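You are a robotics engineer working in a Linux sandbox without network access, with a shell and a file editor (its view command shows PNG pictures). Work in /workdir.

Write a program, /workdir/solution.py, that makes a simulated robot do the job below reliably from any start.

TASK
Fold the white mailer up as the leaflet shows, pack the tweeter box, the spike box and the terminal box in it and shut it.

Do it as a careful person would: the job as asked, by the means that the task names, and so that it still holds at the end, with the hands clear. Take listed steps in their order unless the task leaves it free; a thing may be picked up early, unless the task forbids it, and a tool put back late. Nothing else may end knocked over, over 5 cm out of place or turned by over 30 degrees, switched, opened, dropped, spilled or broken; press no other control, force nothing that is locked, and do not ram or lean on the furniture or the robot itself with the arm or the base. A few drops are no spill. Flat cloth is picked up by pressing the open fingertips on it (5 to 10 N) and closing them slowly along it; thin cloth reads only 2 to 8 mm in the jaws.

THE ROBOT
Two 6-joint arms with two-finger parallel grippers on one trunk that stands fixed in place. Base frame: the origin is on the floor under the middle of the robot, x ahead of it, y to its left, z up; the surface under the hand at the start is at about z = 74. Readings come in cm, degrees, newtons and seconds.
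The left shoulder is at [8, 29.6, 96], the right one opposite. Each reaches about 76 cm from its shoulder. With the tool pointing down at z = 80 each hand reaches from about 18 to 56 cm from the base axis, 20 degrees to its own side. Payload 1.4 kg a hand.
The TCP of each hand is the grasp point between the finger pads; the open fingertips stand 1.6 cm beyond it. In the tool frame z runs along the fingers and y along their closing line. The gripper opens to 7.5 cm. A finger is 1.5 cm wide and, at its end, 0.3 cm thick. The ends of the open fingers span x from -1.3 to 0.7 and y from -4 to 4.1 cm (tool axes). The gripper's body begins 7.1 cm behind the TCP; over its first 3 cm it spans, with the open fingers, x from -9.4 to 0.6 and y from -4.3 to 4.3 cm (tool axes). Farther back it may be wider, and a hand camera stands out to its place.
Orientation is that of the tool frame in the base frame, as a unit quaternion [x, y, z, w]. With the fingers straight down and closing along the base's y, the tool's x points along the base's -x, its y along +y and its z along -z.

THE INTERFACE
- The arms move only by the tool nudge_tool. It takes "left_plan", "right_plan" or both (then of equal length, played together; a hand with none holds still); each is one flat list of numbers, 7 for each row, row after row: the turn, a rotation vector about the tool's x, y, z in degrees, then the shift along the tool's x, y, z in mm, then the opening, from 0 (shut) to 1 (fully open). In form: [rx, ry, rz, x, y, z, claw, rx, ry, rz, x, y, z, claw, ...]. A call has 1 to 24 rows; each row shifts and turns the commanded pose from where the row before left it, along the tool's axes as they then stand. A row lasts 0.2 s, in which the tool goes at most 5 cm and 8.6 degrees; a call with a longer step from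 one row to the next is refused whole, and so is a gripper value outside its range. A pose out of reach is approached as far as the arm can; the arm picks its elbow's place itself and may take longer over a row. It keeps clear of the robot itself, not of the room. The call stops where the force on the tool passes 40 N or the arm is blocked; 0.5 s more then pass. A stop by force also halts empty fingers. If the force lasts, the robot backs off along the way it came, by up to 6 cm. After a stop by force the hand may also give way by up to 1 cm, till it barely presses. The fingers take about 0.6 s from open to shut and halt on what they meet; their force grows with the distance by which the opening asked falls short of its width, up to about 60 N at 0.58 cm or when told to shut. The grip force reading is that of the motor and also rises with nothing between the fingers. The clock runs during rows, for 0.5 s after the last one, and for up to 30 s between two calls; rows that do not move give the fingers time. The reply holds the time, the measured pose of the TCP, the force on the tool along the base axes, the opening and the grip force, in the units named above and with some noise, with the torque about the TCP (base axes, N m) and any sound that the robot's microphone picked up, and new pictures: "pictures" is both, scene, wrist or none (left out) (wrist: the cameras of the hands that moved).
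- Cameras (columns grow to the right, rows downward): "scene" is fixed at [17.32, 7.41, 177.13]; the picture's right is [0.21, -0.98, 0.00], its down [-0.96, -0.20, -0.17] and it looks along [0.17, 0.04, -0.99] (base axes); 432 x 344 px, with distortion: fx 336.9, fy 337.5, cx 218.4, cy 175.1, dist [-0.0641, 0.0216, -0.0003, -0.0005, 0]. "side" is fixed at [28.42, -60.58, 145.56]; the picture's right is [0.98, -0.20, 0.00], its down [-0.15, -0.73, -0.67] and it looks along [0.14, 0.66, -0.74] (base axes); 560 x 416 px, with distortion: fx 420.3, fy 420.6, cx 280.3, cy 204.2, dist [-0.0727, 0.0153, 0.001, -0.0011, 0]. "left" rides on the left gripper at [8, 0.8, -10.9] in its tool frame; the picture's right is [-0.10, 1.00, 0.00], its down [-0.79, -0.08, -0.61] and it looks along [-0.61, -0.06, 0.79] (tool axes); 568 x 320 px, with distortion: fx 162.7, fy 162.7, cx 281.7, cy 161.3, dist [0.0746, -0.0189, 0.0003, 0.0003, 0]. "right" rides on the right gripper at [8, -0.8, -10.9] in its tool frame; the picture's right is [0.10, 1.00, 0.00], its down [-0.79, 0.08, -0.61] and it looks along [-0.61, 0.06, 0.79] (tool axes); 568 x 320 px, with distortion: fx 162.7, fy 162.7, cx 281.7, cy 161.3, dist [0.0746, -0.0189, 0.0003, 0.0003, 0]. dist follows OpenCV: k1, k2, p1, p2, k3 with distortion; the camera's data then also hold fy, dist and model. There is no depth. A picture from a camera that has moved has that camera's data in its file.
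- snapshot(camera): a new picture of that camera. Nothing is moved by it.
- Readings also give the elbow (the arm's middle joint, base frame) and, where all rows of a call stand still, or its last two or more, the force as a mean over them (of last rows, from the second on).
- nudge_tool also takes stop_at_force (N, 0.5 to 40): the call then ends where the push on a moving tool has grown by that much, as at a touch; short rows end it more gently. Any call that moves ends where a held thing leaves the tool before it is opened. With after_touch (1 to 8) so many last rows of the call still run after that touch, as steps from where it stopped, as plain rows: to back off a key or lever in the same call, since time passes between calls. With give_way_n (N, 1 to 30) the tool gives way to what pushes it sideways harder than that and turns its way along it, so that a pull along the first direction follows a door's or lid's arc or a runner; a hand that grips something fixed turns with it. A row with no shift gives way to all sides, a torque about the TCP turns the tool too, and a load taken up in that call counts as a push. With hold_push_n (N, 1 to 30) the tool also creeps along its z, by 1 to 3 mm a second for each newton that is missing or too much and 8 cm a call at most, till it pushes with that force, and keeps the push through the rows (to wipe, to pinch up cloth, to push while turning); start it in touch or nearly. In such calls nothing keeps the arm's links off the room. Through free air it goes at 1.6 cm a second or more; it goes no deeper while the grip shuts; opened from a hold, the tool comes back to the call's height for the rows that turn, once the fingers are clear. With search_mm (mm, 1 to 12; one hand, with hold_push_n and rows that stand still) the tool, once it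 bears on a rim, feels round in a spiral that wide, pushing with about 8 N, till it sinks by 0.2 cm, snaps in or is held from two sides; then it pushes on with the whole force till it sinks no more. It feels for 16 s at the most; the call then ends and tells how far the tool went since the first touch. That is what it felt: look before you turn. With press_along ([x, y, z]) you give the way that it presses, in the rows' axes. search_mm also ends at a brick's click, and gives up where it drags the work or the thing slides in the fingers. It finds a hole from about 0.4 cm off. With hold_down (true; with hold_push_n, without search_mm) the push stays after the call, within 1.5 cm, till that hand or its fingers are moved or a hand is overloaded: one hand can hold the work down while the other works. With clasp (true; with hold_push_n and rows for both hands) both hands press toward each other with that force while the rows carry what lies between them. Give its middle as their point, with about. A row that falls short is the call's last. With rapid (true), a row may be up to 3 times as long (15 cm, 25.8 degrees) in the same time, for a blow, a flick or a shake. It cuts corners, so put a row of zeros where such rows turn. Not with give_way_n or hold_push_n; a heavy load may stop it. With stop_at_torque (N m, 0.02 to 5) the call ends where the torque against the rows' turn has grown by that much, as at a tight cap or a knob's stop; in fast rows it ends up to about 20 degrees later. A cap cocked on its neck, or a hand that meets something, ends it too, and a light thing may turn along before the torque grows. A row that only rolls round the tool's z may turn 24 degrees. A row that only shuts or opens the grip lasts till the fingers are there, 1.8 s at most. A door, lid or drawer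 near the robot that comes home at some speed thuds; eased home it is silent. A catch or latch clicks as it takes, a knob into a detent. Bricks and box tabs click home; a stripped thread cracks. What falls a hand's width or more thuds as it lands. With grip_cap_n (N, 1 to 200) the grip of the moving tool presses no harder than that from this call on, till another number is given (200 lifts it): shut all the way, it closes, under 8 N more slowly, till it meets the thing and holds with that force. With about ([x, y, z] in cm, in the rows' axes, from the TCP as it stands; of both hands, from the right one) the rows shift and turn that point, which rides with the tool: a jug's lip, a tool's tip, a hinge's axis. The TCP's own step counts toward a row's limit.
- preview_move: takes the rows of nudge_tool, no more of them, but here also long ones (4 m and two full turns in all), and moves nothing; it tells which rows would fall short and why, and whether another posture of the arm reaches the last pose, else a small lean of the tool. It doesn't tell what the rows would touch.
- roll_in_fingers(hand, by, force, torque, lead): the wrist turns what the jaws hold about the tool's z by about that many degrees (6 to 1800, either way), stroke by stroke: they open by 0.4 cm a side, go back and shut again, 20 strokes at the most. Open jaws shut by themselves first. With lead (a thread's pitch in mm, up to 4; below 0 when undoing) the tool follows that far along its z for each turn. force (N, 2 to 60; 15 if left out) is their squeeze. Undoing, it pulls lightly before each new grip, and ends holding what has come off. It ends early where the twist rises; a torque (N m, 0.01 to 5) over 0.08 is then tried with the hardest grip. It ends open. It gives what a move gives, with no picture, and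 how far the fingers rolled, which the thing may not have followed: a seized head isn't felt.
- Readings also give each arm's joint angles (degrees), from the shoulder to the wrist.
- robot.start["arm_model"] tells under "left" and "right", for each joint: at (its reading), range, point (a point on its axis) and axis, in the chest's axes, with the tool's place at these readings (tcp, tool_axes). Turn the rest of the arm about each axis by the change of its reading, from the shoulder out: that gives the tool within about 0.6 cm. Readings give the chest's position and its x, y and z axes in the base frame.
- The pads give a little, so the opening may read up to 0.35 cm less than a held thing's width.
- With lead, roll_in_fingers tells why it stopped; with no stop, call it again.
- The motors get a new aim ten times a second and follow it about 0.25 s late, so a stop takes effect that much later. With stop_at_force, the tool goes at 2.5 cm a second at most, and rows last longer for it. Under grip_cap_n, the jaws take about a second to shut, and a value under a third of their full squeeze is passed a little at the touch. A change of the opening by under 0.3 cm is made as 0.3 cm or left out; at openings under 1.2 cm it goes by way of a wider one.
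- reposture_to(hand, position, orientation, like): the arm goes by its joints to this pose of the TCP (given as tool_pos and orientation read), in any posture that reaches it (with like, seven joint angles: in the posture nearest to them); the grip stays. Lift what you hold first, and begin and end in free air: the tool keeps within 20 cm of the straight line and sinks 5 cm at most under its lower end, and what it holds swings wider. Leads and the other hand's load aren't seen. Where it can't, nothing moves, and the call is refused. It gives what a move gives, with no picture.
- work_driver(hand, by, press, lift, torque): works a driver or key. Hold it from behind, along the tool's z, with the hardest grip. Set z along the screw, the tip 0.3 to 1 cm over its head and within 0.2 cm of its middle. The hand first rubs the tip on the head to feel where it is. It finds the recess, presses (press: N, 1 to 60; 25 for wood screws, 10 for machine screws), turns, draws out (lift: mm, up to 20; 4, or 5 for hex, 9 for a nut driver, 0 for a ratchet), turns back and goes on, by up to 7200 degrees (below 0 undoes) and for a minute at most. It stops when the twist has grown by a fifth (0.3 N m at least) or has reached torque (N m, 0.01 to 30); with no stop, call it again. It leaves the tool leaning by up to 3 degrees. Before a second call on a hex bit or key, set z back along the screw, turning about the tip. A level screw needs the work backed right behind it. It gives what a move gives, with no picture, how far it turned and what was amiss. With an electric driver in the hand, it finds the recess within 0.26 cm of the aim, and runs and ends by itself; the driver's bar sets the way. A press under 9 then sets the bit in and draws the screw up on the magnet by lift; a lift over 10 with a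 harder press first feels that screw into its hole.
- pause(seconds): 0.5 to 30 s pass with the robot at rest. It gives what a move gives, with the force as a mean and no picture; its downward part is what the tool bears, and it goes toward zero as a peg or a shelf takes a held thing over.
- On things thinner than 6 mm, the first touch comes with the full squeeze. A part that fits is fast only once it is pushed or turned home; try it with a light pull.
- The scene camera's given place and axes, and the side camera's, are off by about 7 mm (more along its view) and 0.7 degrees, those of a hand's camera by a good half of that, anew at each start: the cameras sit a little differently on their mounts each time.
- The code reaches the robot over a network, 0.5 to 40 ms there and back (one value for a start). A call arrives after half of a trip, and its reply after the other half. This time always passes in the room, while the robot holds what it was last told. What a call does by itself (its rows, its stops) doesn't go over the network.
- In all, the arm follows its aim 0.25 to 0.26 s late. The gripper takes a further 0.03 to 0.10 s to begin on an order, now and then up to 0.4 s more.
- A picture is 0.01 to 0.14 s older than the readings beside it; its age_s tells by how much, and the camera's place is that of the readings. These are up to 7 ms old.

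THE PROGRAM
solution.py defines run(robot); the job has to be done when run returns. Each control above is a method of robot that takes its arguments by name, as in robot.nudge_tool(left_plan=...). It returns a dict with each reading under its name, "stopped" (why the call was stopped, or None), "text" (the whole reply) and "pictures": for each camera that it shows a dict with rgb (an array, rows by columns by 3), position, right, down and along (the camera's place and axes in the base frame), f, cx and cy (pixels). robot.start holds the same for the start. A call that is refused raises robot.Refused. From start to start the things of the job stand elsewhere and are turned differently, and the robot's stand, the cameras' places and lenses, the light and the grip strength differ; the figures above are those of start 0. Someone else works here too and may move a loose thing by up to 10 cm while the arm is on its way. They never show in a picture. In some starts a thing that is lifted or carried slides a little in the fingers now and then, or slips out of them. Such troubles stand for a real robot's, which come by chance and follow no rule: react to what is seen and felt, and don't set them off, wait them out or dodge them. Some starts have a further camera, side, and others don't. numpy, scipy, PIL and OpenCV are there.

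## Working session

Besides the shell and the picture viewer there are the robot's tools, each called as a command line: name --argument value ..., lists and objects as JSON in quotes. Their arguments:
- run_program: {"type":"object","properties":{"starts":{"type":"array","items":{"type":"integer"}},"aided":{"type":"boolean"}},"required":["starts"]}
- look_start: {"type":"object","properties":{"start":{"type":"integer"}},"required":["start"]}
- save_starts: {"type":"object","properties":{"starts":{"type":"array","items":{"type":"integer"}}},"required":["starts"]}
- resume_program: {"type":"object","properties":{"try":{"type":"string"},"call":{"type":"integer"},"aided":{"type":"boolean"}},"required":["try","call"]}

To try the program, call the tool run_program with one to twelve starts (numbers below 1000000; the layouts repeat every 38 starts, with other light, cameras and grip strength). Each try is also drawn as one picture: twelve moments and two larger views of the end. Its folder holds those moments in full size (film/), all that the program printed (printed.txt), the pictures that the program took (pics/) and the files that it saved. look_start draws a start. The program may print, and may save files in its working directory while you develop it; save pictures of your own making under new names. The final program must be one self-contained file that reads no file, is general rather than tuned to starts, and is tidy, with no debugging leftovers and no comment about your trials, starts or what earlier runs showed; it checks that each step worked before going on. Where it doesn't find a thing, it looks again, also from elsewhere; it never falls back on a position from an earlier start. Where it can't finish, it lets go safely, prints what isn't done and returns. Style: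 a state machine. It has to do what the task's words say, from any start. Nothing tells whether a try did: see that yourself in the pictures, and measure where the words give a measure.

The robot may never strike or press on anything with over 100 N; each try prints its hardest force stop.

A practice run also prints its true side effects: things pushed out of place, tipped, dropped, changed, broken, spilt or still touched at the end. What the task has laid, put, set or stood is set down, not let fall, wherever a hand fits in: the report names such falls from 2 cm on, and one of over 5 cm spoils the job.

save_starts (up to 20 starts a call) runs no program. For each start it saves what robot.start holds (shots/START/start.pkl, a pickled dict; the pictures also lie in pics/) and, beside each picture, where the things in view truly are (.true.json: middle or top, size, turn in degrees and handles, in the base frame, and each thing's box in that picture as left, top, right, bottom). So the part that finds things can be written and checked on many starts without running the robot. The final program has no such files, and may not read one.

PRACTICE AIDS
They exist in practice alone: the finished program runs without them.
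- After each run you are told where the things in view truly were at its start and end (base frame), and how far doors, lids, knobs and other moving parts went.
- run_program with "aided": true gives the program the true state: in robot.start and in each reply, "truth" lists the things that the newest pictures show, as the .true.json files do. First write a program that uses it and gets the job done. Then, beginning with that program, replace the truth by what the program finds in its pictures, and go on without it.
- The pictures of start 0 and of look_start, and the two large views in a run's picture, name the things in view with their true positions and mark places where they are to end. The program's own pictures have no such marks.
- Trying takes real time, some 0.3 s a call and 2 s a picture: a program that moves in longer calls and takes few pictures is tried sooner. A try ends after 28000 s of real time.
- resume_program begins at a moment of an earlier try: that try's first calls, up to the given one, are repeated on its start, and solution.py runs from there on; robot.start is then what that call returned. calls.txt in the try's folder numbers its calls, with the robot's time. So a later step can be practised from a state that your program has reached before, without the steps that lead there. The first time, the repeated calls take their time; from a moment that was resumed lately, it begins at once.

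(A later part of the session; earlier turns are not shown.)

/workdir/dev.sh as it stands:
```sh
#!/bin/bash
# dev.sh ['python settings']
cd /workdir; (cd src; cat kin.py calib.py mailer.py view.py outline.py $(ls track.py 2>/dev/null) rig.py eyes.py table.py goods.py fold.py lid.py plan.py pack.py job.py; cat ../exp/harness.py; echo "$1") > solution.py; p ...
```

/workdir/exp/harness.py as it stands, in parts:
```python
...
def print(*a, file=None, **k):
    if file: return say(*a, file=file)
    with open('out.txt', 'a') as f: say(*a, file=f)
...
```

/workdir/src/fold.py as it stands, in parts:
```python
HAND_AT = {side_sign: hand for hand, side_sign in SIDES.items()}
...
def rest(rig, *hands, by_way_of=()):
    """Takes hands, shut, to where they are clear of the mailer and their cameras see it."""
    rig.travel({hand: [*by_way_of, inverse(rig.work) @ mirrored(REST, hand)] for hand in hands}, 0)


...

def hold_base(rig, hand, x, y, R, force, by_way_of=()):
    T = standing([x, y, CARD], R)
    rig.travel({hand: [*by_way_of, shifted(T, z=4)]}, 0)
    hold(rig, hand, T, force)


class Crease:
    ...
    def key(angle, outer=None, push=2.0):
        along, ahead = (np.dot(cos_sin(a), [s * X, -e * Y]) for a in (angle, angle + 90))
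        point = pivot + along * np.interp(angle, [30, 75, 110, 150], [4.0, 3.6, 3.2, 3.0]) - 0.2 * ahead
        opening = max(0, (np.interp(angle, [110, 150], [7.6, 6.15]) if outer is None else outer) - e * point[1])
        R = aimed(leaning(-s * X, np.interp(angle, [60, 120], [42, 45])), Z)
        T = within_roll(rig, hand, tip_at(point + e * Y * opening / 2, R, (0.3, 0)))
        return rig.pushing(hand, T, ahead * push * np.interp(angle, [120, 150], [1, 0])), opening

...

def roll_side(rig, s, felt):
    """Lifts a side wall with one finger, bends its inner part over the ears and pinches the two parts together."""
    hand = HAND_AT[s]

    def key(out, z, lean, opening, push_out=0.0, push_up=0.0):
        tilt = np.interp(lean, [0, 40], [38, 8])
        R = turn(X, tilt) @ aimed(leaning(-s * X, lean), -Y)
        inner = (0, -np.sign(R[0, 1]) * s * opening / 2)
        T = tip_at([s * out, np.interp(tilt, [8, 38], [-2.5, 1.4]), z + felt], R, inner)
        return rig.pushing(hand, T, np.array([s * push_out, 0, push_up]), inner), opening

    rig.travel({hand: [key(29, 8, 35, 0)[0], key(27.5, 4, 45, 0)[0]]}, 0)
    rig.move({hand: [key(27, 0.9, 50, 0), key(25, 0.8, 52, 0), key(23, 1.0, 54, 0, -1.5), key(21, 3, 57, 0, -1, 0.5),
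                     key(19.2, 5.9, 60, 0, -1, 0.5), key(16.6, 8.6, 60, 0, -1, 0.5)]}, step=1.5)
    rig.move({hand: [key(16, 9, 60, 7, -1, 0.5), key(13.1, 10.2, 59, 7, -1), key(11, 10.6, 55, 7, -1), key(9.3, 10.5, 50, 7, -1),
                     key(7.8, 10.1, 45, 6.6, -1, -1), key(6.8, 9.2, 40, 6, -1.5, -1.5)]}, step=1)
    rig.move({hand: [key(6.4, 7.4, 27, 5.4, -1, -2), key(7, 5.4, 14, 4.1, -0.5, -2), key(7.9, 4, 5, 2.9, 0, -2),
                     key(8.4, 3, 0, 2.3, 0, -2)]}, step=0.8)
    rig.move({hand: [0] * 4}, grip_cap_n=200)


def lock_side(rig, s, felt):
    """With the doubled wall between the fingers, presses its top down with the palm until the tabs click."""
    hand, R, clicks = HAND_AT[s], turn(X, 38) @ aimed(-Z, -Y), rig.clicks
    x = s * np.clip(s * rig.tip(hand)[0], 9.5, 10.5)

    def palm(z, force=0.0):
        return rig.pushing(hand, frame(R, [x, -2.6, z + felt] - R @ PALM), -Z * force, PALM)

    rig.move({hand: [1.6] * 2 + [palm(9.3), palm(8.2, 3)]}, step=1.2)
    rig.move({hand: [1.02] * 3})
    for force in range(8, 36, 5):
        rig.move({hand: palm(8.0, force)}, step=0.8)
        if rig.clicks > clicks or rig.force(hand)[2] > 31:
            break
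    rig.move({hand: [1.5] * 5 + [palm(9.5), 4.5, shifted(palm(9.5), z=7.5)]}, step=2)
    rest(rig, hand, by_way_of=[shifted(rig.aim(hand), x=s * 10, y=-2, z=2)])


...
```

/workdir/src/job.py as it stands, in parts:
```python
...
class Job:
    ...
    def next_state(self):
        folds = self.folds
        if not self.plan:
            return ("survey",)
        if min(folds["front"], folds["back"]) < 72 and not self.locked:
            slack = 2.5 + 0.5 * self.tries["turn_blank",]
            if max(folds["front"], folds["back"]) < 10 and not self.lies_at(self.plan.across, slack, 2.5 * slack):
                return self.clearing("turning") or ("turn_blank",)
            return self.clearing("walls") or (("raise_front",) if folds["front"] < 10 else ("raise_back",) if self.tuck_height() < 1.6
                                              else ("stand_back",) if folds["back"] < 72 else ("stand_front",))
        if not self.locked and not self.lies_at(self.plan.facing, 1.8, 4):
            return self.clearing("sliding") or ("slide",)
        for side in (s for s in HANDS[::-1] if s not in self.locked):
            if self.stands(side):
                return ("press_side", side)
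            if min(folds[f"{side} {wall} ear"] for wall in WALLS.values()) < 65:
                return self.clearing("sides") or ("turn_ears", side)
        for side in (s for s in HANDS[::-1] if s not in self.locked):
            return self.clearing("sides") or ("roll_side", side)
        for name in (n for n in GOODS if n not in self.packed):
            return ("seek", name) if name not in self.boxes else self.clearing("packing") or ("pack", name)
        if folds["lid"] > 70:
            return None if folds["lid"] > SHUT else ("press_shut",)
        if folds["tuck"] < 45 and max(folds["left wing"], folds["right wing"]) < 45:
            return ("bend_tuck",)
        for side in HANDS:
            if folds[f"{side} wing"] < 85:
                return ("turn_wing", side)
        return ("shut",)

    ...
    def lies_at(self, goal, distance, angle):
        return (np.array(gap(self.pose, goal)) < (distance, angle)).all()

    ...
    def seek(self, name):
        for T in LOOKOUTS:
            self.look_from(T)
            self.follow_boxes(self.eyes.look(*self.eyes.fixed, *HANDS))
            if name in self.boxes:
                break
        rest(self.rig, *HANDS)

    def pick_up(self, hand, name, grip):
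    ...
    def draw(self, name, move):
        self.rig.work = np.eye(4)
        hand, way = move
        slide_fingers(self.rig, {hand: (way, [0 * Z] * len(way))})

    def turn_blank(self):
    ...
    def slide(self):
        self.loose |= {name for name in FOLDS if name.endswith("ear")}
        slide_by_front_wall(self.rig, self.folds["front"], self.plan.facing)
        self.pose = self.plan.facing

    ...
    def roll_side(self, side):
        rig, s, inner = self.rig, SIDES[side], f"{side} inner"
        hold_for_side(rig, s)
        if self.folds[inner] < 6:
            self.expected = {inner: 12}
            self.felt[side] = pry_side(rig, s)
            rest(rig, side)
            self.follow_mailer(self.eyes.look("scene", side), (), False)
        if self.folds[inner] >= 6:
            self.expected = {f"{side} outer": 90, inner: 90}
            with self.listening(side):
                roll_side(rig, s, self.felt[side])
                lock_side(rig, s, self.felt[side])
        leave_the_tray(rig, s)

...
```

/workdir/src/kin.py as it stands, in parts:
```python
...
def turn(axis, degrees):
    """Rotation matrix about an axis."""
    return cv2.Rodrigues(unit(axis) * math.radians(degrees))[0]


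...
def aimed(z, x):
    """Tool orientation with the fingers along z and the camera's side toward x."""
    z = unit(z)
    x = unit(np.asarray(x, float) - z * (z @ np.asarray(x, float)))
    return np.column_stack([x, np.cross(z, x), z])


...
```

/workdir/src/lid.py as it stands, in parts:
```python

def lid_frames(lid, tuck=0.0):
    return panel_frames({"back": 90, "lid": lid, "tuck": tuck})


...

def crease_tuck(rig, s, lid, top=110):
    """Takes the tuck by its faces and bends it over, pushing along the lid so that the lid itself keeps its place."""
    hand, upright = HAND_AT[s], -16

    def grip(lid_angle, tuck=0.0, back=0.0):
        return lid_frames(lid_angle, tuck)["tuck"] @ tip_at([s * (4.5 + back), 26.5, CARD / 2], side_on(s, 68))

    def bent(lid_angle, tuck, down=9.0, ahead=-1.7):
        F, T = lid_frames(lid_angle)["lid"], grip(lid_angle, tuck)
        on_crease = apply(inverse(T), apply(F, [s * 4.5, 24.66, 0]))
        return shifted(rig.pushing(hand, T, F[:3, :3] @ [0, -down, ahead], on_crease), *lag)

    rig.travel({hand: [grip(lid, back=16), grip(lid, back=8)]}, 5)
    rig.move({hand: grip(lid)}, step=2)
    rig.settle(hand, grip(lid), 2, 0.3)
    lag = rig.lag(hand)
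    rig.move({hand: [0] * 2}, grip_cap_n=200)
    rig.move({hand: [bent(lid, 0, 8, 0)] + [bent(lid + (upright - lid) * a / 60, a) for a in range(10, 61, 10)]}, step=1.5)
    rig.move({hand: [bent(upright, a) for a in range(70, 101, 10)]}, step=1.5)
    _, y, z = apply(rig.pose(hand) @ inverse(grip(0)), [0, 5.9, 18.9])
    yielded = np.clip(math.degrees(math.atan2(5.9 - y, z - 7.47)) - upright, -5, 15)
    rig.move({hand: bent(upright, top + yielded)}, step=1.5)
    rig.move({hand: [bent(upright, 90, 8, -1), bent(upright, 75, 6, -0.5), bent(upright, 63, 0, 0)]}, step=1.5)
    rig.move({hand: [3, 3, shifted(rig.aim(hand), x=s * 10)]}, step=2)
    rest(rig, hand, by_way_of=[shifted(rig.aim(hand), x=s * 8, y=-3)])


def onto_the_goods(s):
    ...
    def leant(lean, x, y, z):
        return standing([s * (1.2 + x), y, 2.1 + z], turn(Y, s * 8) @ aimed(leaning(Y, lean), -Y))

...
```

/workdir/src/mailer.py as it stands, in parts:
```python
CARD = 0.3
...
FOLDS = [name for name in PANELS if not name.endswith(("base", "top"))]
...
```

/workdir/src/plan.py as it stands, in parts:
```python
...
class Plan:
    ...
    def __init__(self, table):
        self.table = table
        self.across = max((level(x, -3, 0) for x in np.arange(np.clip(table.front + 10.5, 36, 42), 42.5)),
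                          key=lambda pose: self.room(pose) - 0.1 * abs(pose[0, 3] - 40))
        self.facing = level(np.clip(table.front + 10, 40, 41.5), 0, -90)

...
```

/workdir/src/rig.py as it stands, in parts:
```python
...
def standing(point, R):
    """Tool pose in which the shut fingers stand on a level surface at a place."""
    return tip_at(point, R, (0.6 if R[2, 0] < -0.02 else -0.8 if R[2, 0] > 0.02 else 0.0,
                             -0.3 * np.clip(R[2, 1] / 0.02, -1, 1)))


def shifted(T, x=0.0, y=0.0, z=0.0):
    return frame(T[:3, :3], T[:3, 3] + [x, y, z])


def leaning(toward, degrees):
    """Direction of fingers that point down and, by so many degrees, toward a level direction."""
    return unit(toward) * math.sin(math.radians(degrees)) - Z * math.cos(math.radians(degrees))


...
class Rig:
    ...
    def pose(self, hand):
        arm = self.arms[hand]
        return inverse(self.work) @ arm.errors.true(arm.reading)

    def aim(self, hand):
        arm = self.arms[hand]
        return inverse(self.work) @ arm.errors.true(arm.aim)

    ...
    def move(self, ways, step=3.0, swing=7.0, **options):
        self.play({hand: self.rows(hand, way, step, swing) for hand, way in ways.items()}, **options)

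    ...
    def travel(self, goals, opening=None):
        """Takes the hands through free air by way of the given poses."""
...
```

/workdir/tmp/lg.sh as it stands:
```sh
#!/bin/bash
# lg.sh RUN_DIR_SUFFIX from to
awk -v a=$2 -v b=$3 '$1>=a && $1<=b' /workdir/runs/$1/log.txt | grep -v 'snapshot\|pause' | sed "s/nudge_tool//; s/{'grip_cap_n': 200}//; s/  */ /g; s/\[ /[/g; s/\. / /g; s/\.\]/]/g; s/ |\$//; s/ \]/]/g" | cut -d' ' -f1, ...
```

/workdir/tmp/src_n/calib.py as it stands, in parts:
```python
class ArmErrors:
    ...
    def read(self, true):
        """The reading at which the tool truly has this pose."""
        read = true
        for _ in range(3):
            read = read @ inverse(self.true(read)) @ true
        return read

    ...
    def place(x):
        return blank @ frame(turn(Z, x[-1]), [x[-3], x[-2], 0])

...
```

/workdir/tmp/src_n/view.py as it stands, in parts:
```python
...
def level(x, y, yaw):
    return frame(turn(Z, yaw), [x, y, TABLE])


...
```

```bash
cd /workdir && python3 - <<'E'
import re
def sub(f,a,b):
    t=open('src/'+f).read(); assert t.count(a)==1,(f,a,t.count(a)); open('src/'+f,'w').write(t.replace(a,b))
sub('fold.py','''    rig.move({hand: [1.02] * 3})
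''','''    for opening in (1.01, 0.97, 0.93, 0.88):
        rig.move({hand: [opening] * 4})
        if rig.arms[hand].opening < 1.035:
            break
        rig.move({hand: [1.6] * 3})
''')
sub('fold.py','''def roll_side(rig, s, felt):
    """Lifts a side wall with one finger, bends its inner part over the ears and pinches the two parts together."""
    hand = HAND_AT[s]
''','''def roll_side(rig, s, felt, sprung):
    """Lifts a side wall with one finger, bends its inner part over the ears and pinches the two parts together.

    A wall that has sprung back is bent already, and has to be pushed upright before its inner part comes down."""
    hand, more = HAND_AT[s], 3.0 * sprung
''')
sub('fold.py','''    rig.travel({hand: [key(29, 8, 35, 0)[0], key(27.5, 4, 45, 0)[0]]}, 0)
    rig.move({hand: [key(27, 0.9, 50, 0), key(25, 0.8, 52, 0), key(23, 1.0, 54, 0, -1.5), key(21, 3, 57, 0, -1, 0.5),''',
'''    rig.travel({hand: [key(29, 8, 35, 0)[0], key(27.5, 4, 40, 0)[0]]}, 0)
    rig.move({hand: [key(26.8, 0.9, 43, 0), key(25, 0.8, 46, 0), key(23, 1.0, 50, 0, -1.5), key(21, 3, 56, 0, -1, 0.5),''')
sub('fold.py','''key(7.8, 10.1, 45, 6.6, -1, -1), key(6.8, 9.2, 40, 6, -1.5, -1.5)]}, step=1)
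    rig.move({hand: [key(6.4, 7.4, 27, 5.4, -1, -2), key(7, 5.4, 14, 4.1, -0.5, -2), key(7.9, 4, 5, 2.9, 0, -2),
                     key(8.4, 3, 0, 2.3, 0, -2)]}, step=0.8)''','''key(7.8, 10.1, 45, 6.6, -1 - more, -1), key(6.8, 9.2, 40, 6, -1.5 - more, -1.5)]}, step=1)
    rig.move({hand: [key(6.4, 7.4, 27, 5.4, -1 - more, -2), key(7, 5.4, 14, 4.1, -0.5 - more / 2, -2), key(7.9, 4, 5, 2.9, 0, -2),
                     key(8.4, 3, 0, 2.3, 0, -2)]}, step=0.8)''')
sub('job.py','roll_side(rig, s, self.felt[side])','roll_side(rig, s, self.felt[side], self.folds[f"{side} outer"] > 30)')
sub('fold.py','''def hold_base(rig, hand, x, y, R, force, by_way_of=()):
    T = standing([x, y, CARD], R)''','''def hold_base(rig, hand, x, y, R, force, by_way_of=(), z=CARD):
    T = standing([x, y, z], R)''')
sub('lid.py','''    """Takes the tuck by its faces and bends it over, pushing along the lid so that the lid itself keeps its place."""
    hand, upright = HAND_AT[s], -16
''','''    """While the other hand holds the packed tray down, takes the tuck by its faces and bends it over; the lid keeps its place."""
    hand, holder, upright = HAND_AT[s], HAND_AT[-s], -16
    R = turn(X, 16) @ aimed(leaning(s * X, 25), -s * X)
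    way = [standing([-s * 13, -3.5, 13], R), standing([-s * 3, -2, 10], R)]
''')
sub('lid.py','def bent(lid_angle, tuck, down=9.0, ahead=-1.7):','def bent(lid_angle, tuck, down=3.0, ahead=-1.7):')
sub('lid.py','''    rig.travel({hand: [grip(lid, back=16)''','''    hold_base(rig, holder, -s, -0.4, R, -16 * Z, way, ON_THE_GOODS)
    rig.travel({hand: [grip(lid, back=16)''')
sub('lid.py','[bent(lid, 0, 8, 0)]','[bent(lid, 0, 2, 0)]')
sub('lid.py','''[bent(upright, 90, 8, -1), bent(upright, 75, 6, -0.5), bent(upright, 63, 0, 0)]}, step=1.5)
    rig.move({hand: [3, 3, shifted(rig.aim(hand), x=s * 10)]}, step=2)
    rest(rig, hand, by_way_of=[shifted(rig.aim(hand), x=s * 8, y=-3)])''','''[bent(upright, 90, 2, -1), bent(upright, 75, 1, -0.5), bent(upright, 63, 0, 0)]}, step=1.5)
    rig.move({hand: [3, 3, shifted(rig.aim(hand), x=s * 10)]}, step=2)
    rest(rig, hand, by_way_of=[shifted(rig.aim(hand), x=s * 8, y=-3)])
    rig.move({holder: [rig.pose(holder), *way[::-1]]}, step=2.5)
    rest(rig, holder)''')
sub('lid.py','''

def lid_frames(''','''

ON_THE_GOODS = 2.1


def lid_frames(''')
sub('lid.py','y, 2.1 + z]','y, ON_THE_GOODS + z]')
sub('plan.py','self.facing = level(np.clip(table.front + 10, 40, 41.5), 0, -90)','self.facing = level(np.clip(table.front + 10, 40, 41.5), np.clip(table.right + 35.5, 0, 1.5), -90)')
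sub('job.py','''        if not self.locked and not self.lies_at(self.plan.facing, 1.8, 4):
''','''        slack = 1.8 + 0.3 * self.tries["slide",]
        if folds["lid"] < 10 and not self.lies_at(self.plan.facing, slack, 2.2 * slack):
''')
sub('job.py','''            return ("survey",)
''','''            return ("survey",)
        for name in (n for n in GOODS if n not in self.packed and n not in self.boxes and not self.tries["seek", n]):
            return ("seek", name)
''')
sub('job.py','''            if name in self.boxes:
                break
''','''            if name in self.boxes:
                self.tries["seek", name] = 0
                break
''')
sub('job.py','''        hand, way = move
''','''        hand, way = move
        del self.boxes[name]
''')
sub('job.py','''self.loose |= {name for name in FOLDS if name.endswith("ear")}''','''self.loose |= {name for name in FOLDS if name.endswith("ear") and name.split()[0] not in self.locked}''')
E
./dev.sh "
RESUME=('098_start12',338); WATCH=('right outer','right top','right inner','front','right front ear','right back ear'); WATCH_CAMS=('scene','side')
def MAIN(job):
    job.enter('roll_side',['right'])
"
```

```text
(no output)
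```

resume_program --try "098_start12" --call 338 --aided true

```text
start 12: the program ran to its end; ended at 619 s after 53 calls; force stops 0; side effects: none; picture: runs/101_start12/film.png
truly, at the start (base frame, cm): white mailer middle [43.9, -9.1, 74.1], turned -97.0 degrees; tweeter box middle [39.5, 30.1, 74.9], turned -109.0 degrees; white mailer inside top [44.3, -9.2, 74.3], turned -97.0 degrees; spike box middle [53.8, -43.9, 74.8], turned 16.0 degrees; terminal box middle [41.1, -47.1, 74.8], turned -104.0 degrees; white mailer left front ear middle [36.1, 4.6, 74.1], turned to -0.0 degrees (shut 90.0, open 0.0); white mailer front wall middle [34.4, -8.0, 74.1], turned to -0.0 degrees (shut 90.0, open 0.0); white mailer left outer wall middle [45.6, 4.8, 74.1], turned to -0.0 degrees (shut 90.0, open 0.0); white mailer left wall top middle [46.1, 8.7, 74.1], turned to 0.0 degrees (shut 90.0, open 0.0); white mailer left inner wall middle [46.6, 12.6, 74.1], turned to 0.0 degrees (shut 90.0, open 0.0); white mailer right front ear middle [33.0, -20.5, 74.1], turned to -0.0 degrees (shut 90.0, open 0.0); white mailer left back ear middle [54.8, 2.3, 74.1], turned to 0.0 degrees (shut 90.0, open 0.0); white mailer back wall middle [53.4, -10.3, 74.1], turned to -0.0 degrees (shut 90.0, open 0.0); white mailer right outer wall middle [42.2, -23.0, 74.1], turned to -0.0 degrees (shut 90.0, open 0.0); red lead middle [41.4, -68.0, 74.3]; white mailer right wall top middle [41.7, -27.0, 74.1], turned to 0.0 degrees (shut 90.0, open 0.0)
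truly, at the end (base frame, cm): white mailer middle [39.3, -0.2, 74.1], turned -90.0 degrees; tweeter box middle [55.0, 34.6, 74.9], turned -85.0 degrees; white mailer inside top [39.7, -0.2, 74.3], turned -90.0 degrees; spike box middle [53.8, -43.9, 74.8], turned 16.0 degrees; terminal box middle [41.1, -47.1, 74.8], turned -104.0 degrees; white mailer left inner wall middle [39.3, 21.7, 74.2], turned to 0.1 degrees (shut 90.0, open 0.0); white mailer left lid wing middle [47.5, 11.7, 86.8], turned to 0.0 degrees (shut 90.0, open 0.0); white mailer right lid wing middle [47.4, -12.2, 86.8], turned to 0.0 degrees (shut 90.0, open 0.0); white mailer right wall top middle [39.2, -10.2, 81.5], turned to 80.4 degrees (shut 90.0, open 0.0); white mailer left wall top middle [39.3, 17.8, 74.2], turned to -0.1 degrees (shut 90.0, open 0.0); white mailer left front ear middle [35.9, 9.9, 77.8], turned to 88.0 degrees (shut 90.0, open 0.0); white mailer right front ear middle [35.8, -10.2, 77.8], turned to 89.5 degrees (shut 90.0, open 0.0); white mailer right outer wall middle [39.2, -10.5, 77.8], turned to 89.7 degrees (shut 90.0, open 0.0); white mailer left outer wall middle [39.3, 13.8, 74.2], turned to 0.0 degrees (shut 90.0, open 0.0); white mailer right inner wall middle [39.2, -9.8, 78.0], turned to 98.9 degrees (shut 90.0, open 0.0); white mailer left back ear middle [42.6, 9.9, 77.7], turned to 86.8 degrees (shut 90.0, open 0.0)
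truly, parts that move: white mailer left front ear turns from 90 (shut) to 0 (open) degrees: -0 at the start, -0 to 88 on the way, 88 at the end; white mailer front wall turns from 90 (shut) to 0 (open) degrees: -0 at the start, -0 to 87.7 on the way, 87.7 at the end; white mailer left outer wall turns from 90 (shut) to 0 (open) degrees: -0 at the start, -0 to -0 on the way, 0 at the end; white mailer left wall top turns from 90 (shut) to 0 (open) degrees: 0 at the start, -0.1 to 0 on the way, -0.1 at the end; white mailer left inner wall turns from 90 (shut) to 0 (open) degrees: 0 at the start, 0 to 0.1 on the way, 0.1 at the end; white mailer right front ear turns from 90 (shut) to 0 (open) degrees: -0 at the start, -0 to 90 on the way, 89.5 at the end; white mailer left back ear turns from 90 (shut) to 0 (open) degrees: 0 at the start, 0 to 86.9 on the way, 86.8 at the end; white mailer back wall turns from 90 (shut) to 0 (open) degrees: -0 at the start, -0 to 88.6 on the way, 88.5 at the end
DONE
```

```bash
cd /workdir && tmp/lg.sh 101_start12 348 385 | cut -c1-200; cat runs/101_start12/out.txt; ./dev.sh "
RESUME=('098_start27',501); WATCH=('lid','tuck'); WATCH_CAMS=('scene','side')
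def MAIN(job):
    job.enter('bend_tuck',[])
"
```

```text
348 r [27.6 -2.6 3.9] z [-40 6] aim [27.5 -2.5 4] F [0 -0 1] g 0.0 | ? Rtop=39 ? front=85 RfE=87 ?
351 r [16.3 -2.7 8.9] z [-61 4] aim [16.3 -2.6 9] F [2 1 -2] g 0.0 | Router=51 Rtop=39 Rinner=73 front=85 RfE=87 RbE=88
354 r [8.5 -2.5 7.3] z [-41 5] aim [8.1 -2.5 7.5] F [2 -0 -1] g 6.0 | Router=86 Rtop=39 Rinner=73 front=85 RfE=89 RbE=89
357 r [9.7 0.5 2.3] z [-0 36] aim [10.1 0.6 2.2] F [1 -0 2] g 2.3 | Router=90 Rtop=55 Rinner=114 front=85 RfE=90 RbE=90
360 r [10 0.5 2.2] z [1 36] aim [10.1 0.6 2.2] F [1 0 3] g 0.8 | Router=90 Rtop=58 Rinner=122 front=85 RfE=90 RbE=90
363 r [9.9 2.4 1.8] z [-1 37] aim [10.6 2.1 0.6] F [-1 -4 8] g 1.6 | Router=90 Rtop=59 Rinner=114 front=85 RfE=90 RbE=90
366 r [10.2 2.4 1.8] z [0 37] aim [10.6 2.1 0.6] F [1 -3 10] g 0.9 | Router=90 Rtop=65 Rinner=115 front=85 RfE=90 RbE=90
369 r [10.3 2.4 1.7] z [0 37] aim [11.5 0.6 -1] F [1 -6 14] g 0.9 | Router=90 Rtop=69 Rinner=111 front=85 RfE=90 RbE=90
372 r [10.3 2.4 1.6] z [0 37] aim [12.5 -1 -2.4] F [1 -5 21] g 0.9 | Router=90 Rtop=80 Rinner=100 front=85 RfE=90 RbE=90
375 r [10.2 3 10.2] z [0 38] aim [10 3 10.4] F [0 -0 -1] g 4.5 | Router=90 Rtop=80 Rinner=99 front=88 RfE=90 RbE=90
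378 r [29.3 -4.6 19.1] z [0 10] aim [29.2 -4.6 19.4] F [-1 -1 -1] g 0.0 | ? ? Rinner=99 front=88 RfE=90 ?
381 l [-5.2 -0.9 8.7] z [19 -1] aim [-5.1 -1 9] F [-1 -0 -1] g 0.0 | ? Rtop=80 Rinner=99 front=88 RfE=90 ?
384 l [-28.8 -4.3 19.5] z [0 10] aim [-28.8 -4.4 19.4] F [-0 2 0] g 0.0 | Router=90 Rtop=80 Rinner=99 ? RfE=90 ?
#338 roll_side right 
  >>372 click, click
     Router=88 Rinner=88
DONE
t=619 real 70
```

resume_program --try "098_start27" --call 501 --aided true

```text
start 27: the program ran to its end; ended at 791 s after 47 calls; force stops 1, the hardest at 40 N; side effects: none; picture: runs/102_start27/film.png
truly, at the start (base frame, cm): white mailer middle [30.1, 6.3, 74.1], turned -99.0 degrees; tweeter box middle [41.8, 37.3, 74.9], turned -43.0 degrees; white mailer inside top [30.5, 6.2, 74.3], turned -99.0 degrees; spike box middle [31.1, -32.8, 74.8], turned -104.0 degrees; terminal box middle [39.9, -20.6, 74.8], turned 5.0 degrees; white mailer right wall top middle [27.4, -11.5, 74.1], turned to 0.0 degrees (shut 90.0, open 0.0); white mailer right outer wall middle [28.0, -7.6, 74.1], turned to -0.0 degrees (shut 90.0, open 0.0); white mailer right inner wall middle [26.8, -15.4, 74.1], turned to 0.0 degrees (shut 90.0, open 0.0); white mailer right back ear middle [37.5, -7.7, 74.1], turned to 0.0 degrees (shut 90.0, open 0.0); white mailer right front ear middle [18.9, -4.8, 74.1], turned to -0.0 degrees (shut 90.0, open 0.0); white mailer front wall middle [20.7, 7.7, 74.1], turned to -0.0 degrees (shut 90.0, open 0.0); white mailer right lid wing middle [47.0, -8.4, 74.1], turned to 0.0 degrees (shut 90.0, open 0.0); white mailer left front ear middle [22.7, 20.2, 74.1], turned to -0.0 degrees (shut 90.0, open 0.0); white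 mailer left outer wall middle [32.3, 20.1, 74.1], turned to -0.0 degrees (shut 90.0, open 0.0); white mailer back wall middle [39.6, 4.8, 74.1], turned to -0.0 degrees (shut 90.0, open 0.0); white mailer left wall top middle [32.9, 24.0, 74.1], turned to 0.0 degrees (shut 90.0, open 0.0)
truly, at the end (base frame, cm): white mailer middle [39.5, 0.0, 74.1], turned -90.0 degrees; tweeter box middle [40.0, 0.1, 75.2], turned 90.0 degrees; white mailer inside top [39.9, 0.0, 74.3], turned -90.0 degrees; spike box middle [39.7, 5.4, 75.1], turned -180.0 degrees; terminal box middle [39.7, -5.5, 75.1], turned 1.0 degrees; white mailer left lid wing middle [47.0, 12.0, 87.0], turned to 0.1 degrees (shut 90.0, open 0.0); white mailer right lid wing middle [47.1, -11.9, 87.0], turned to 0.1 degrees (shut 90.0, open 0.0); white mailer left wall top middle [39.5, 10.0, 81.5], turned to 81.4 degrees (shut 90.0, open 0.0); white mailer right wall top middle [39.6, -10.0, 81.5], turned to 81.2 degrees (shut 90.0, open 0.0); white mailer left outer wall middle [39.5, 10.3, 77.8], turned to 89.7 degrees (shut 90.0, open 0.0); white mailer left inner wall middle [39.5, 9.6, 78.0], turned to 98.0 degrees (shut 90.0, open 0.0); white mailer right outer wall middle [39.6, -10.4, 77.8], turned to 89.7 degrees (shut 90.0, open 0.0); white mailer right inner wall middle [39.6, -9.7, 78.0], turned to 98.1 degrees (shut 90.0, open 0.0); white mailer tuck flap middle [46.6, 0.0, 95.1], turned to 53.3 degrees (shut 90.0, open 0.0); white mailer lid middle [47.0, 0.0, 87.0], turned to -15.7 degrees (shut 90.0, open 0.0); white mailer front wall middle [33.6, -0.1, 77.8], turned to 89.4 degrees (shut 90.0, open 0.0)
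truly, parts that move: white mailer right wall top turns from 90 (shut) to 0 (open) degrees: 0 at the start, -0.7 to 81.5 on the way, 81.2 at the end; white mailer right outer wall turns from 90 (shut) to 0 (open) degrees: -0 at the start, -0.1 to 90.4 on the way, 89.7 at the end; white mailer right inner wall turns from 90 (shut) to 0 (open) degrees: 0 at the start, 0 to 130.8 on the way, 98.1 at the end; white mailer right back ear turns from 90 (shut) to 0 (open) degrees: 0 at the start, -73.3 to 158.5 on the way, 89.5 at the end; white mailer right front ear turns from 90 (shut) to 0 (open) degrees: -0 at the start, -32 to 159.6 on the way, 89.5 at the end; white mailer front wall turns from 90 (shut) to 0 (open) degrees: -0 at the start, -0 to 148.4 on the way, 89.4 at the end; white mailer right lid wing turns from 90 (shut) to 0 (open) degrees: 0 at the start, 0 to 0.2 on the way, 0.1 at the end; white mailer left front ear turns from 90 (shut) to 0 (open) degrees: -0 at the start, -32 to 153.8 on the way, 89.5 at the end
DONE
```

```bash
cd /workdir && tmp/lg.sh 102_start27 501 585 | cut -c1-200; cat runs/102_start27/out.txt
```

```text
502 l [-0.5 -0.4 6.2] z [25 14] aim [-0.5 -0.2 6.4] F [-0 -1 1] g 0.0 | lid=-19 ?
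505 l [-0.4 -0.3 3.3] z [25 14] aim [-0.5 -0.2 3.2] F [1 -0 1] g 0.0 | ? ?
508 l [-0.8 -0.4 1.9] z [25 14] aim [-6 -6.3 -3.3] F [-1 -1 18] g 0.0 | ? ?
511 r [12.5 10.1 20] z [-68 -3] aim [12.5 10.4 20] F [-1 -1 0] g 5.0 | ? ?
514 r [4.6 10.6 20] z [-68 -8] aim [4.5 10.5 19.9] F [-0 -2 -0] g 5.0 | lid=-19 tuck=-1
517 r [4.5 10.6 19.7] z [-68 -7] aim [4.5 10.5 19.9] F [1 -1 0] g 0.2 | lid=-19 tuck=-0
520 r [4.6 7.9 19.6] z [-68 15] aim [5.1 7.1 17.1] F [0 2 5] g 0.2 | lid=-15 tuck=58
523 r [4.5 7.3 18.5] z [-68 22] aim [4.8 6.9 15.5] F [0 1 5] g 0.2 | lid=-14 tuck=99
526 r [4.6 7.3 18.3] z [-68 22] aim [4.8 7 15.2] F [2 -2 2] g 0.2 | lid=-15 tuck=106
529 r [4.6 7.7 19.7] z [-68 16] aim [4.4 7.7 19.6] F [1 -1 -1] g 0.2 | lid=-15 tuck=63
532 r [14.4 7.4 19.6] z [-68 16] aim [14.4 7.7 19.6] F [-0 -0 -0] g 3.0 | ? ?
535 r [29.6 -4.8 19.4] z [0 10] aim [29.6 -4.7 19.4] F [0 -0 -1] g 0.0 | ? ?
538 l [-12.6 -3.2 13.4] z [25 14] aim [-12.5 -3.3 13.3] F [1 2 0] g 0.0 | lid=-16 tuck=53
541 l [-28.4 -3.8 19.3] z [-0 10] aim [-28.4 -3.9 19.4] F [1 -2 -0] g 0.0 | ? ?
#501 bend_tuck  
     tuck=53
DONE
t=791 real 62
```

```bash
cd /workdir && sed -i 's/def crease_tuck(rig, s, lid, top=110)/def crease_tuck(rig, s, lid, top=113)/' src/lid.py && ./dev.sh && cat > o.sh <<'E'
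#!/bin/bash
# o.sh [RUN] [full]: out.txt of the newest (or given) run, all starts; routine lines are left out unless full
r=${1:-$(ls /workdir/runs | tail -1 | cut -c1-3)}
for d in /workdir/runs/$r*; do echo "== $(basename $d)"; python3 - $d/out.txt $2 <<'P'
import sys,re
t=open(sys.argv[1]).read()
t=re.sub(r' out of reach,\s*: row [\d, ]+\(row \d+: ',' OOR ',t); t=re.sub(r'the arm |cm and |\.0 degrees\)?|degrees\)?','',t)
t=re.sub(r' +',' ',t.replace('\n',' '))
if len(sys.argv)<3:
    t=re.sub(r' ERR [LR]inner 1?\d/-?0| >>\d+ row 1[12] \(\w+\): the held thing left the tool| [LR]inner=(9|1[0-3])\b| [LR][fb]E=(-\d+|8[4-9]|9[0-6])\b| [LR]outer=(8[6-9]|9[0-2])| [LR]inner=(8[5-9]|9[0-6])| back=8\d| lid=-(1\d|2[0-3])\b| front=(8[3-9]|9[0-2])','',t)
    t=re.sub(r' >>\d+ click, click',' C',t); t=t.replace("would meet the robot's body; short by",'body').replace('the held thing left the tool','SLIP').replace(" ['scene', 'side']",'').replace('turn_','').replace('raise_','r').replace('stand_','s').replace('roll_side','roll')
    t=re.sub(r' (sp|te|tw) in \((\S+) (\S+) \S+\) z1\.[0-2]',r' \2,\3',t).replace(' right',' R').replace(' left',' L')
print(t)
P
done
E
```

```text
(no output)
```

run_program --starts '[2,21,0,3,6,8,10,11,13,14,15,17]' --aided true

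```text
start 2: the program ran to its end; ended at 973 s after 601 calls; force stops 0; side effects: none; picture: runs/103_start2/film.png
truly, at the start (base frame, cm): white mailer middle [30.2, -2.2, 74.1], turned -64.0 degrees; tweeter box middle [20.4, 24.8, 74.9], turned 29.0 degrees; white mailer inside top [30.5, -2.1, 74.3], turned -64.0 degrees; spike box middle [49.0, -33.0, 74.8], turned 45.0 degrees; terminal box middle [29.0, -31.1, 74.8], turned -102.0 degrees; white mailer right front ear middle [27.2, -17.7, 74.1], turned to -0.0 degrees (shut 90.0, open 0.0); white mailer right wall top middle [38.0, -18.5, 74.1], turned to 0.0 degrees (shut 90.0, open 0.0); white mailer left outer wall middle [24.1, 10.4, 74.1], turned to -0.0 degrees (shut 90.0, open 0.0); white mailer right inner wall middle [39.7, -22.0, 74.1], turned to 0.0 degrees (shut 90.0, open 0.0); white mailer right outer wall middle [36.2, -14.9, 74.1], turned to -0.0 degrees (shut 90.0, open 0.0); white mailer left wall top middle [22.4, 14.0, 74.1], turned to 0.0 degrees (shut 90.0, open 0.0); white mailer left back ear middle [33.2, 13.2, 74.1], turned to 0.0 degrees (shut 90.0, open 0.0); white mailer left front ear middle [16.2, 5.1, 74.1], turned to -0.0 degrees (shut 90.0, open 0.0); white mailer back wall middle [38.8, 1.9, 74.1], turned to -0.0 degrees (shut 90.0, open 0.0); white mailer front wall middle [21.6, -6.4, 74.1], turned to -0.0 degrees (shut 90.0, open 0.0); white mailer left inner wall middle [20.7, 17.5, 74.1], turned to 0.0 degrees (shut 90.0, open 0.0)
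truly, at the end (base frame, cm): white mailer right wall top middle [40.8, -10.2, 81.5], turned to 84.7 degrees (shut 90.0, open 0.0); white mailer left wall top middle [41.0, 9.8, 81.5], turned to 78.5 degrees (shut 90.0, open 0.0); white mailer right outer wall middle [40.8, -10.5, 77.8], turned to 89.6 degrees (shut 90.0, open 0.0); white mailer left outer wall middle [41.0, 10.2, 77.8], turned to 89.7 degrees (shut 90.0, open 0.0); white mailer right inner wall middle [40.8, -9.8, 77.9], turned to 94.7 degrees (shut 90.0, open 0.0); white mailer right lid wing middle [41.0, -9.3, 78.5], turned to 92.6 degrees (shut 90.0, open 0.0); white mailer left inner wall middle [41.0, 9.4, 78.0], turned to 100.8 degrees (shut 90.0, open 0.0); white mailer lid middle [40.9, -0.2, 81.2], turned to 91.4 degrees (shut 90.0, open 0.0); white mailer front wall middle [35.0, -0.2, 77.8], turned to 89.4 degrees (shut 90.0, open 0.0); white mailer tuck flap middle [35.3, -0.2, 77.7], turned to 88.2 degrees (shut 90.0, open 0.0); white mailer back wall middle [46.7, -0.2, 77.8], turned to 90.9 degrees (shut 90.0, open 0.0); red plug middle [38.8, -65.6, 74.7], turned -90.0 degrees
truly, parts that move: white mailer right front ear turns from 90 (shut) to 0 (open) degrees: -0 at the start, -47.6 to 159.3 on the way, 89.5 at the end; white mailer right wall top turns from 90 (shut) to 0 (open) degrees: 0 at the start, -0.5 to 87 on the way, 84.7 at the end; white mailer left outer wall turns from 90 (shut) to 0 (open) degrees: -0 at the start, -0 to 90.4 on the way, 89.7 at the end; white mailer right inner wall turns from 90 (shut) to 0 (open) degrees: 0 at the start, -0.1 to 131.4 on the way, 94.7 at the end; white mailer right outer wall turns from 90 (shut) to 0 (open) degrees: -0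 at the start, -0.1 to 90.4 on the way, 89.6 at the end; white mailer left wall top turns from 90 (shut) to 0 (open) degrees: 0 at the start, -0.6 to 80.6 on the way, 78.5 at the end; white mailer left back ear turns from 90 (shut) to 0 (open) degrees: 0 at the start, -70.9 to 153 on the way, 89.5 at the end; white mailer left front ear turns from 90 (shut) to 0 (open) degrees: -0 at the start, -47.6 to 154.8 on the way, 89.5 at the end
DONE

start 21: the program ran to its end; ended at 982 s after 678 calls; force stops 0; side effects: none; picture: runs/103_start21/film.png
truly, at the start (base frame, cm): white mailer middle [26.9, 14.0, 74.1], turned -122.0 degrees; tweeter box middle [34.4, 53.5, 74.9], turned -172.0 degrees; white mailer inside top [27.2, 13.8, 74.3], turned -122.0 degrees; spike box middle [23.9, -18.8, 74.8], turned -10.0 degrees; terminal box middle [51.9, -22.2, 74.8], turned -167.0 degrees; white mailer right back ear middle [28.2, -1.7, 74.1], turned to 0.0 degrees (shut 90.0, open 0.0); white mailer right outer wall middle [19.5, 2.1, 74.1], turned to -0.0 degrees (shut 90.0, open 0.0); white mailer right wall top middle [17.4, -1.3, 74.1], turned to 0.0 degrees (shut 90.0, open 0.0); white mailer right lid wing middle [36.7, -6.1, 74.1], turned to 0.0 degrees (shut 90.0, open 0.0); white mailer right inner wall middle [15.3, -4.6, 74.1], turned to 0.0 degrees (shut 90.0, open 0.0); white mailer back wall middle [35.0, 9.0, 74.1], turned to -0.0 degrees (shut 90.0, open 0.0); white mailer left front ear middle [25.5, 29.7, 74.1], turned to -0.0 degrees (shut 90.0, open 0.0); white mailer left outer wall middle [34.2, 26.0, 74.1], turned to -0.0 degrees (shut 90.0, open 0.0); white mailer left wall top middle [36.3, 29.3, 74.1], turned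 to 0.0 degrees (shut 90.0, open 0.0); white mailer lid middle [43.0, 4.1, 74.1], turned to -0.0 degrees (shut 90.0, open 0.0); white mailer right front ear middle [12.2, 8.2, 74.1], turned to -0.0 degrees (shut 90.0, open 0.0)
truly, at the end (base frame, cm): white mailer left wall top middle [38.8, 11.2, 81.5], turned to 82.5 degrees (shut 90.0, open 0.0); white mailer left outer wall middle [38.8, 11.5, 77.8], turned to 89.7 degrees (shut 90.0, open 0.0); white mailer left inner wall middle [38.8, 10.8, 77.9], turned to 96.9 degrees (shut 90.0, open 0.0); white mailer left lid wing middle [38.9, 10.2, 78.5], turned to 93.1 degrees (shut 90.0, open 0.0); white mailer right wall top middle [38.7, -8.8, 81.5], turned to 81.0 degrees (shut 90.0, open 0.0); red plug middle [38.9, -45.5, 74.7], turned -90.0 degrees; white mailer right outer wall middle [38.7, -9.2, 77.8], turned to 89.7 degrees (shut 90.0, open 0.0); white mailer right inner wall middle [38.7, -8.4, 78.0], turned to 98.3 degrees (shut 90.0, open 0.0); white mailer right lid wing middle [38.8, -7.9, 78.5], turned to 92.1 degrees (shut 90.0, open 0.0); red lead middle [26.4, -48.0, 74.3]; red plug middle [38.9, -50.3, 74.7], turned -90.0 degrees; white mailer lid middle [38.7, 1.2, 81.2], turned to 91.3 degrees (shut 90.0, open 0.0); white mailer front wall middle [32.8, 1.2, 77.8], turned to 89.3 degrees (shut 90.0, open 0.0); test amplifier middle [53.5, -50.5, 77.7], turned -90.0 degrees; mailer leaflet middle [74.7, 16.6, 87.3], turned -90.0 degrees
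truly, parts that move: white mailer right back ear turns from 90 (shut) to 0 (open) degrees: 0 at the start, -75.3 to 159.5 on the way, 89.5 at the end; white mailer right outer wall turns from 90 (shut) to 0 (open) degrees: -0 at the start, -0.1 to 90.4 on the way, 89.7 at the end; white mailer right wall top turns from 90 (shut) to 0 (open) degrees: 0 at the start, -0.5 to 82.7 on the way, 81 at the end; white mailer right lid wing turns from 90 (shut) to 0 (open) degrees: 0 at the start, 0 to 166.3 on the way, 92.1 at the end; white mailer right inner wall turns from 90 (shut) to 0 (open) degrees: 0 at the start, 0 to 132 on the way, 98.3 at the end; white mailer back wall turns from 90 (shut) to 0 (open) degrees: -0 at the start, -0 to 160.5 on the way, 91 at the end; white mailer left front ear turns from 90 (shut) to 0 (open) degrees: -0 at the start, -68.8 to 155.3 on the way, 89.5 at the end; white mailer left outer wall turns from 90 (shut) to 0 (open) degrees: -0 at the start, -0 to 90.4 on the way, 89.7 at the end
DONE

start 0: the program ran to its end; ended at 885 s after 571 calls; force stops 0; side effects: none; picture: runs/103_start0/film.png
truly, at the start (base frame, cm): white mailer middle [26.9, 12.8, 74.1], turned -57.0 degrees; tweeter box middle [37.5, 42.6, 74.9], turned -129.0 degrees; white mailer inside top [27.3, 13.0, 74.3], turned -57.0 degrees; spike box middle [22.4, -27.4, 74.8], turned 129.0 degrees; terminal box middle [48.7, -8.6, 74.8], turned -101.0 degrees; white mailer right inner wall middle [39.0, -5.5, 74.1], turned to 0.0 degrees (shut 90.0, open 0.0); white mailer right wall top middle [36.9, -2.2, 74.1], turned to 0.0 degrees (shut 90.0, open 0.0); white mailer right front ear middle [26.1, -3.0, 74.1], turned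 to -0.0 degrees (shut 90.0, open 0.0); white mailer right outer wall middle [34.7, 1.1, 74.1], turned to -0.0 degrees (shut 90.0, open 0.0); white mailer left back ear middle [27.8, 28.5, 74.1], turned to 0.0 degrees (shut 90.0, open 0.0); white mailer back wall middle [34.9, 18.0, 74.1], turned to -0.0 degrees (shut 90.0, open 0.0); white mailer left lid wing middle [36.2, 33.1, 74.1], turned to 0.0 degrees (shut 90.0, open 0.0); white mailer lid middle [42.8, 23.2, 74.1], turned to -0.0 degrees (shut 90.0, open 0.0); white mailer left outer wall middle [19.2, 24.4, 74.1], turned to -0.0 degrees (shut 90.0, open 0.0); white mailer right back ear middle [41.8, 7.4, 74.1], turned to 0.0 degrees (shut 90.0, open 0.0); white mailer left wall top middle [17.0, 27.8, 74.1], turned to 0.0 degrees (shut 90.0, open 0.0)
truly, at the end (base frame, cm): white mailer right wall top middle [41.3, -10.5, 81.5], turned to 79.2 degrees (shut 90.0, open 0.0); white mailer left wall top middle [40.8, 9.5, 81.5], turned to 78.4 degrees (shut 90.0, open 0.0); white mailer right outer wall middle [41.3, -10.8, 77.8], turned to 89.7 degrees (shut 90.0, open 0.0); white mailer left outer wall middle [40.8, 9.9, 77.8], turned to 89.7 degrees (shut 90.0, open 0.0); white mailer right inner wall middle [41.3, -10.1, 78.0], turned to 100.1 degrees (shut 90.0, open 0.0); white mailer left inner wall middle [40.8, 9.2, 78.0], turned to 100.9 degrees (shut 90.0, open 0.0); white mailer right lid wing middle [41.4, -9.5, 78.5], turned to 92.9 degrees (shut 90.0, open 0.0); white mailer left lid wing middle [41.0, 8.6, 78.5], turned to 92.5 degrees (shut 90.0, open 0.0); red plug middle [38.8, -50.6, 74.7], turned -90.0 degrees; white mailer lid middle [41.1, -0.5, 81.2], turned to 91.4 degrees (shut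 90.0, open 0.0); red lead middle [26.4, -53.0, 74.3]; red plug middle [38.8, -55.4, 74.7], turned -90.0 degrees; white mailer front wall middle [35.1, -0.6, 77.8], turned to 89.4 degrees (shut 90.0, open 0.0); white mailer back wall middle [46.9, -0.3, 77.8], turned to 90.9 degrees (shut 90.0, open 0.0); test amplifier middle [53.5, -55.5, 77.7], turned -90.0 degrees; mailer leaflet middle [72.9, 15.0, 87.3], turned -86.0 degrees
truly, parts that move: white mailer right inner wall turns from 90 (shut) to 0 (open) degrees: 0 at the start, 0 to 130.4 on the way, 100.1 at the end; white mailer right wall top turns from 90 (shut) to 0 (open) degrees: 0 at the start, -0.4 to 81.3 on the way, 79.2 at the end; white mailer right front ear turns from 90 (shut) to 0 (open) degrees: -0 at the start, -31.7 to 154.1 on the way, 89.5 at the end; white mailer right outer wall turns from 90 (shut) to 0 (open) degrees: -0 at the start, -0.1 to 90.4 on the way, 89.7 at the end; white mailer left back ear turns from 90 (shut) to 0 (open) degrees: 0 at the start, -74 to 156.7 on the way, 89.5 at the end; white mailer back wall turns from 90 (shut) to 0 (open) degrees: -0 at the start, -0 to 160.1 on the way, 90.9 at the end; white mailer left lid wing turns from 90 (shut) to 0 (open) degrees: 0 at the start, 0 to 167.6 on the way, 92.5 at the end; white mailer lid turns from 90 (shut) to 0 (open) degrees: -0 at the start, -42.7 to 91.4 on the way, 91.4 at the end
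DONE

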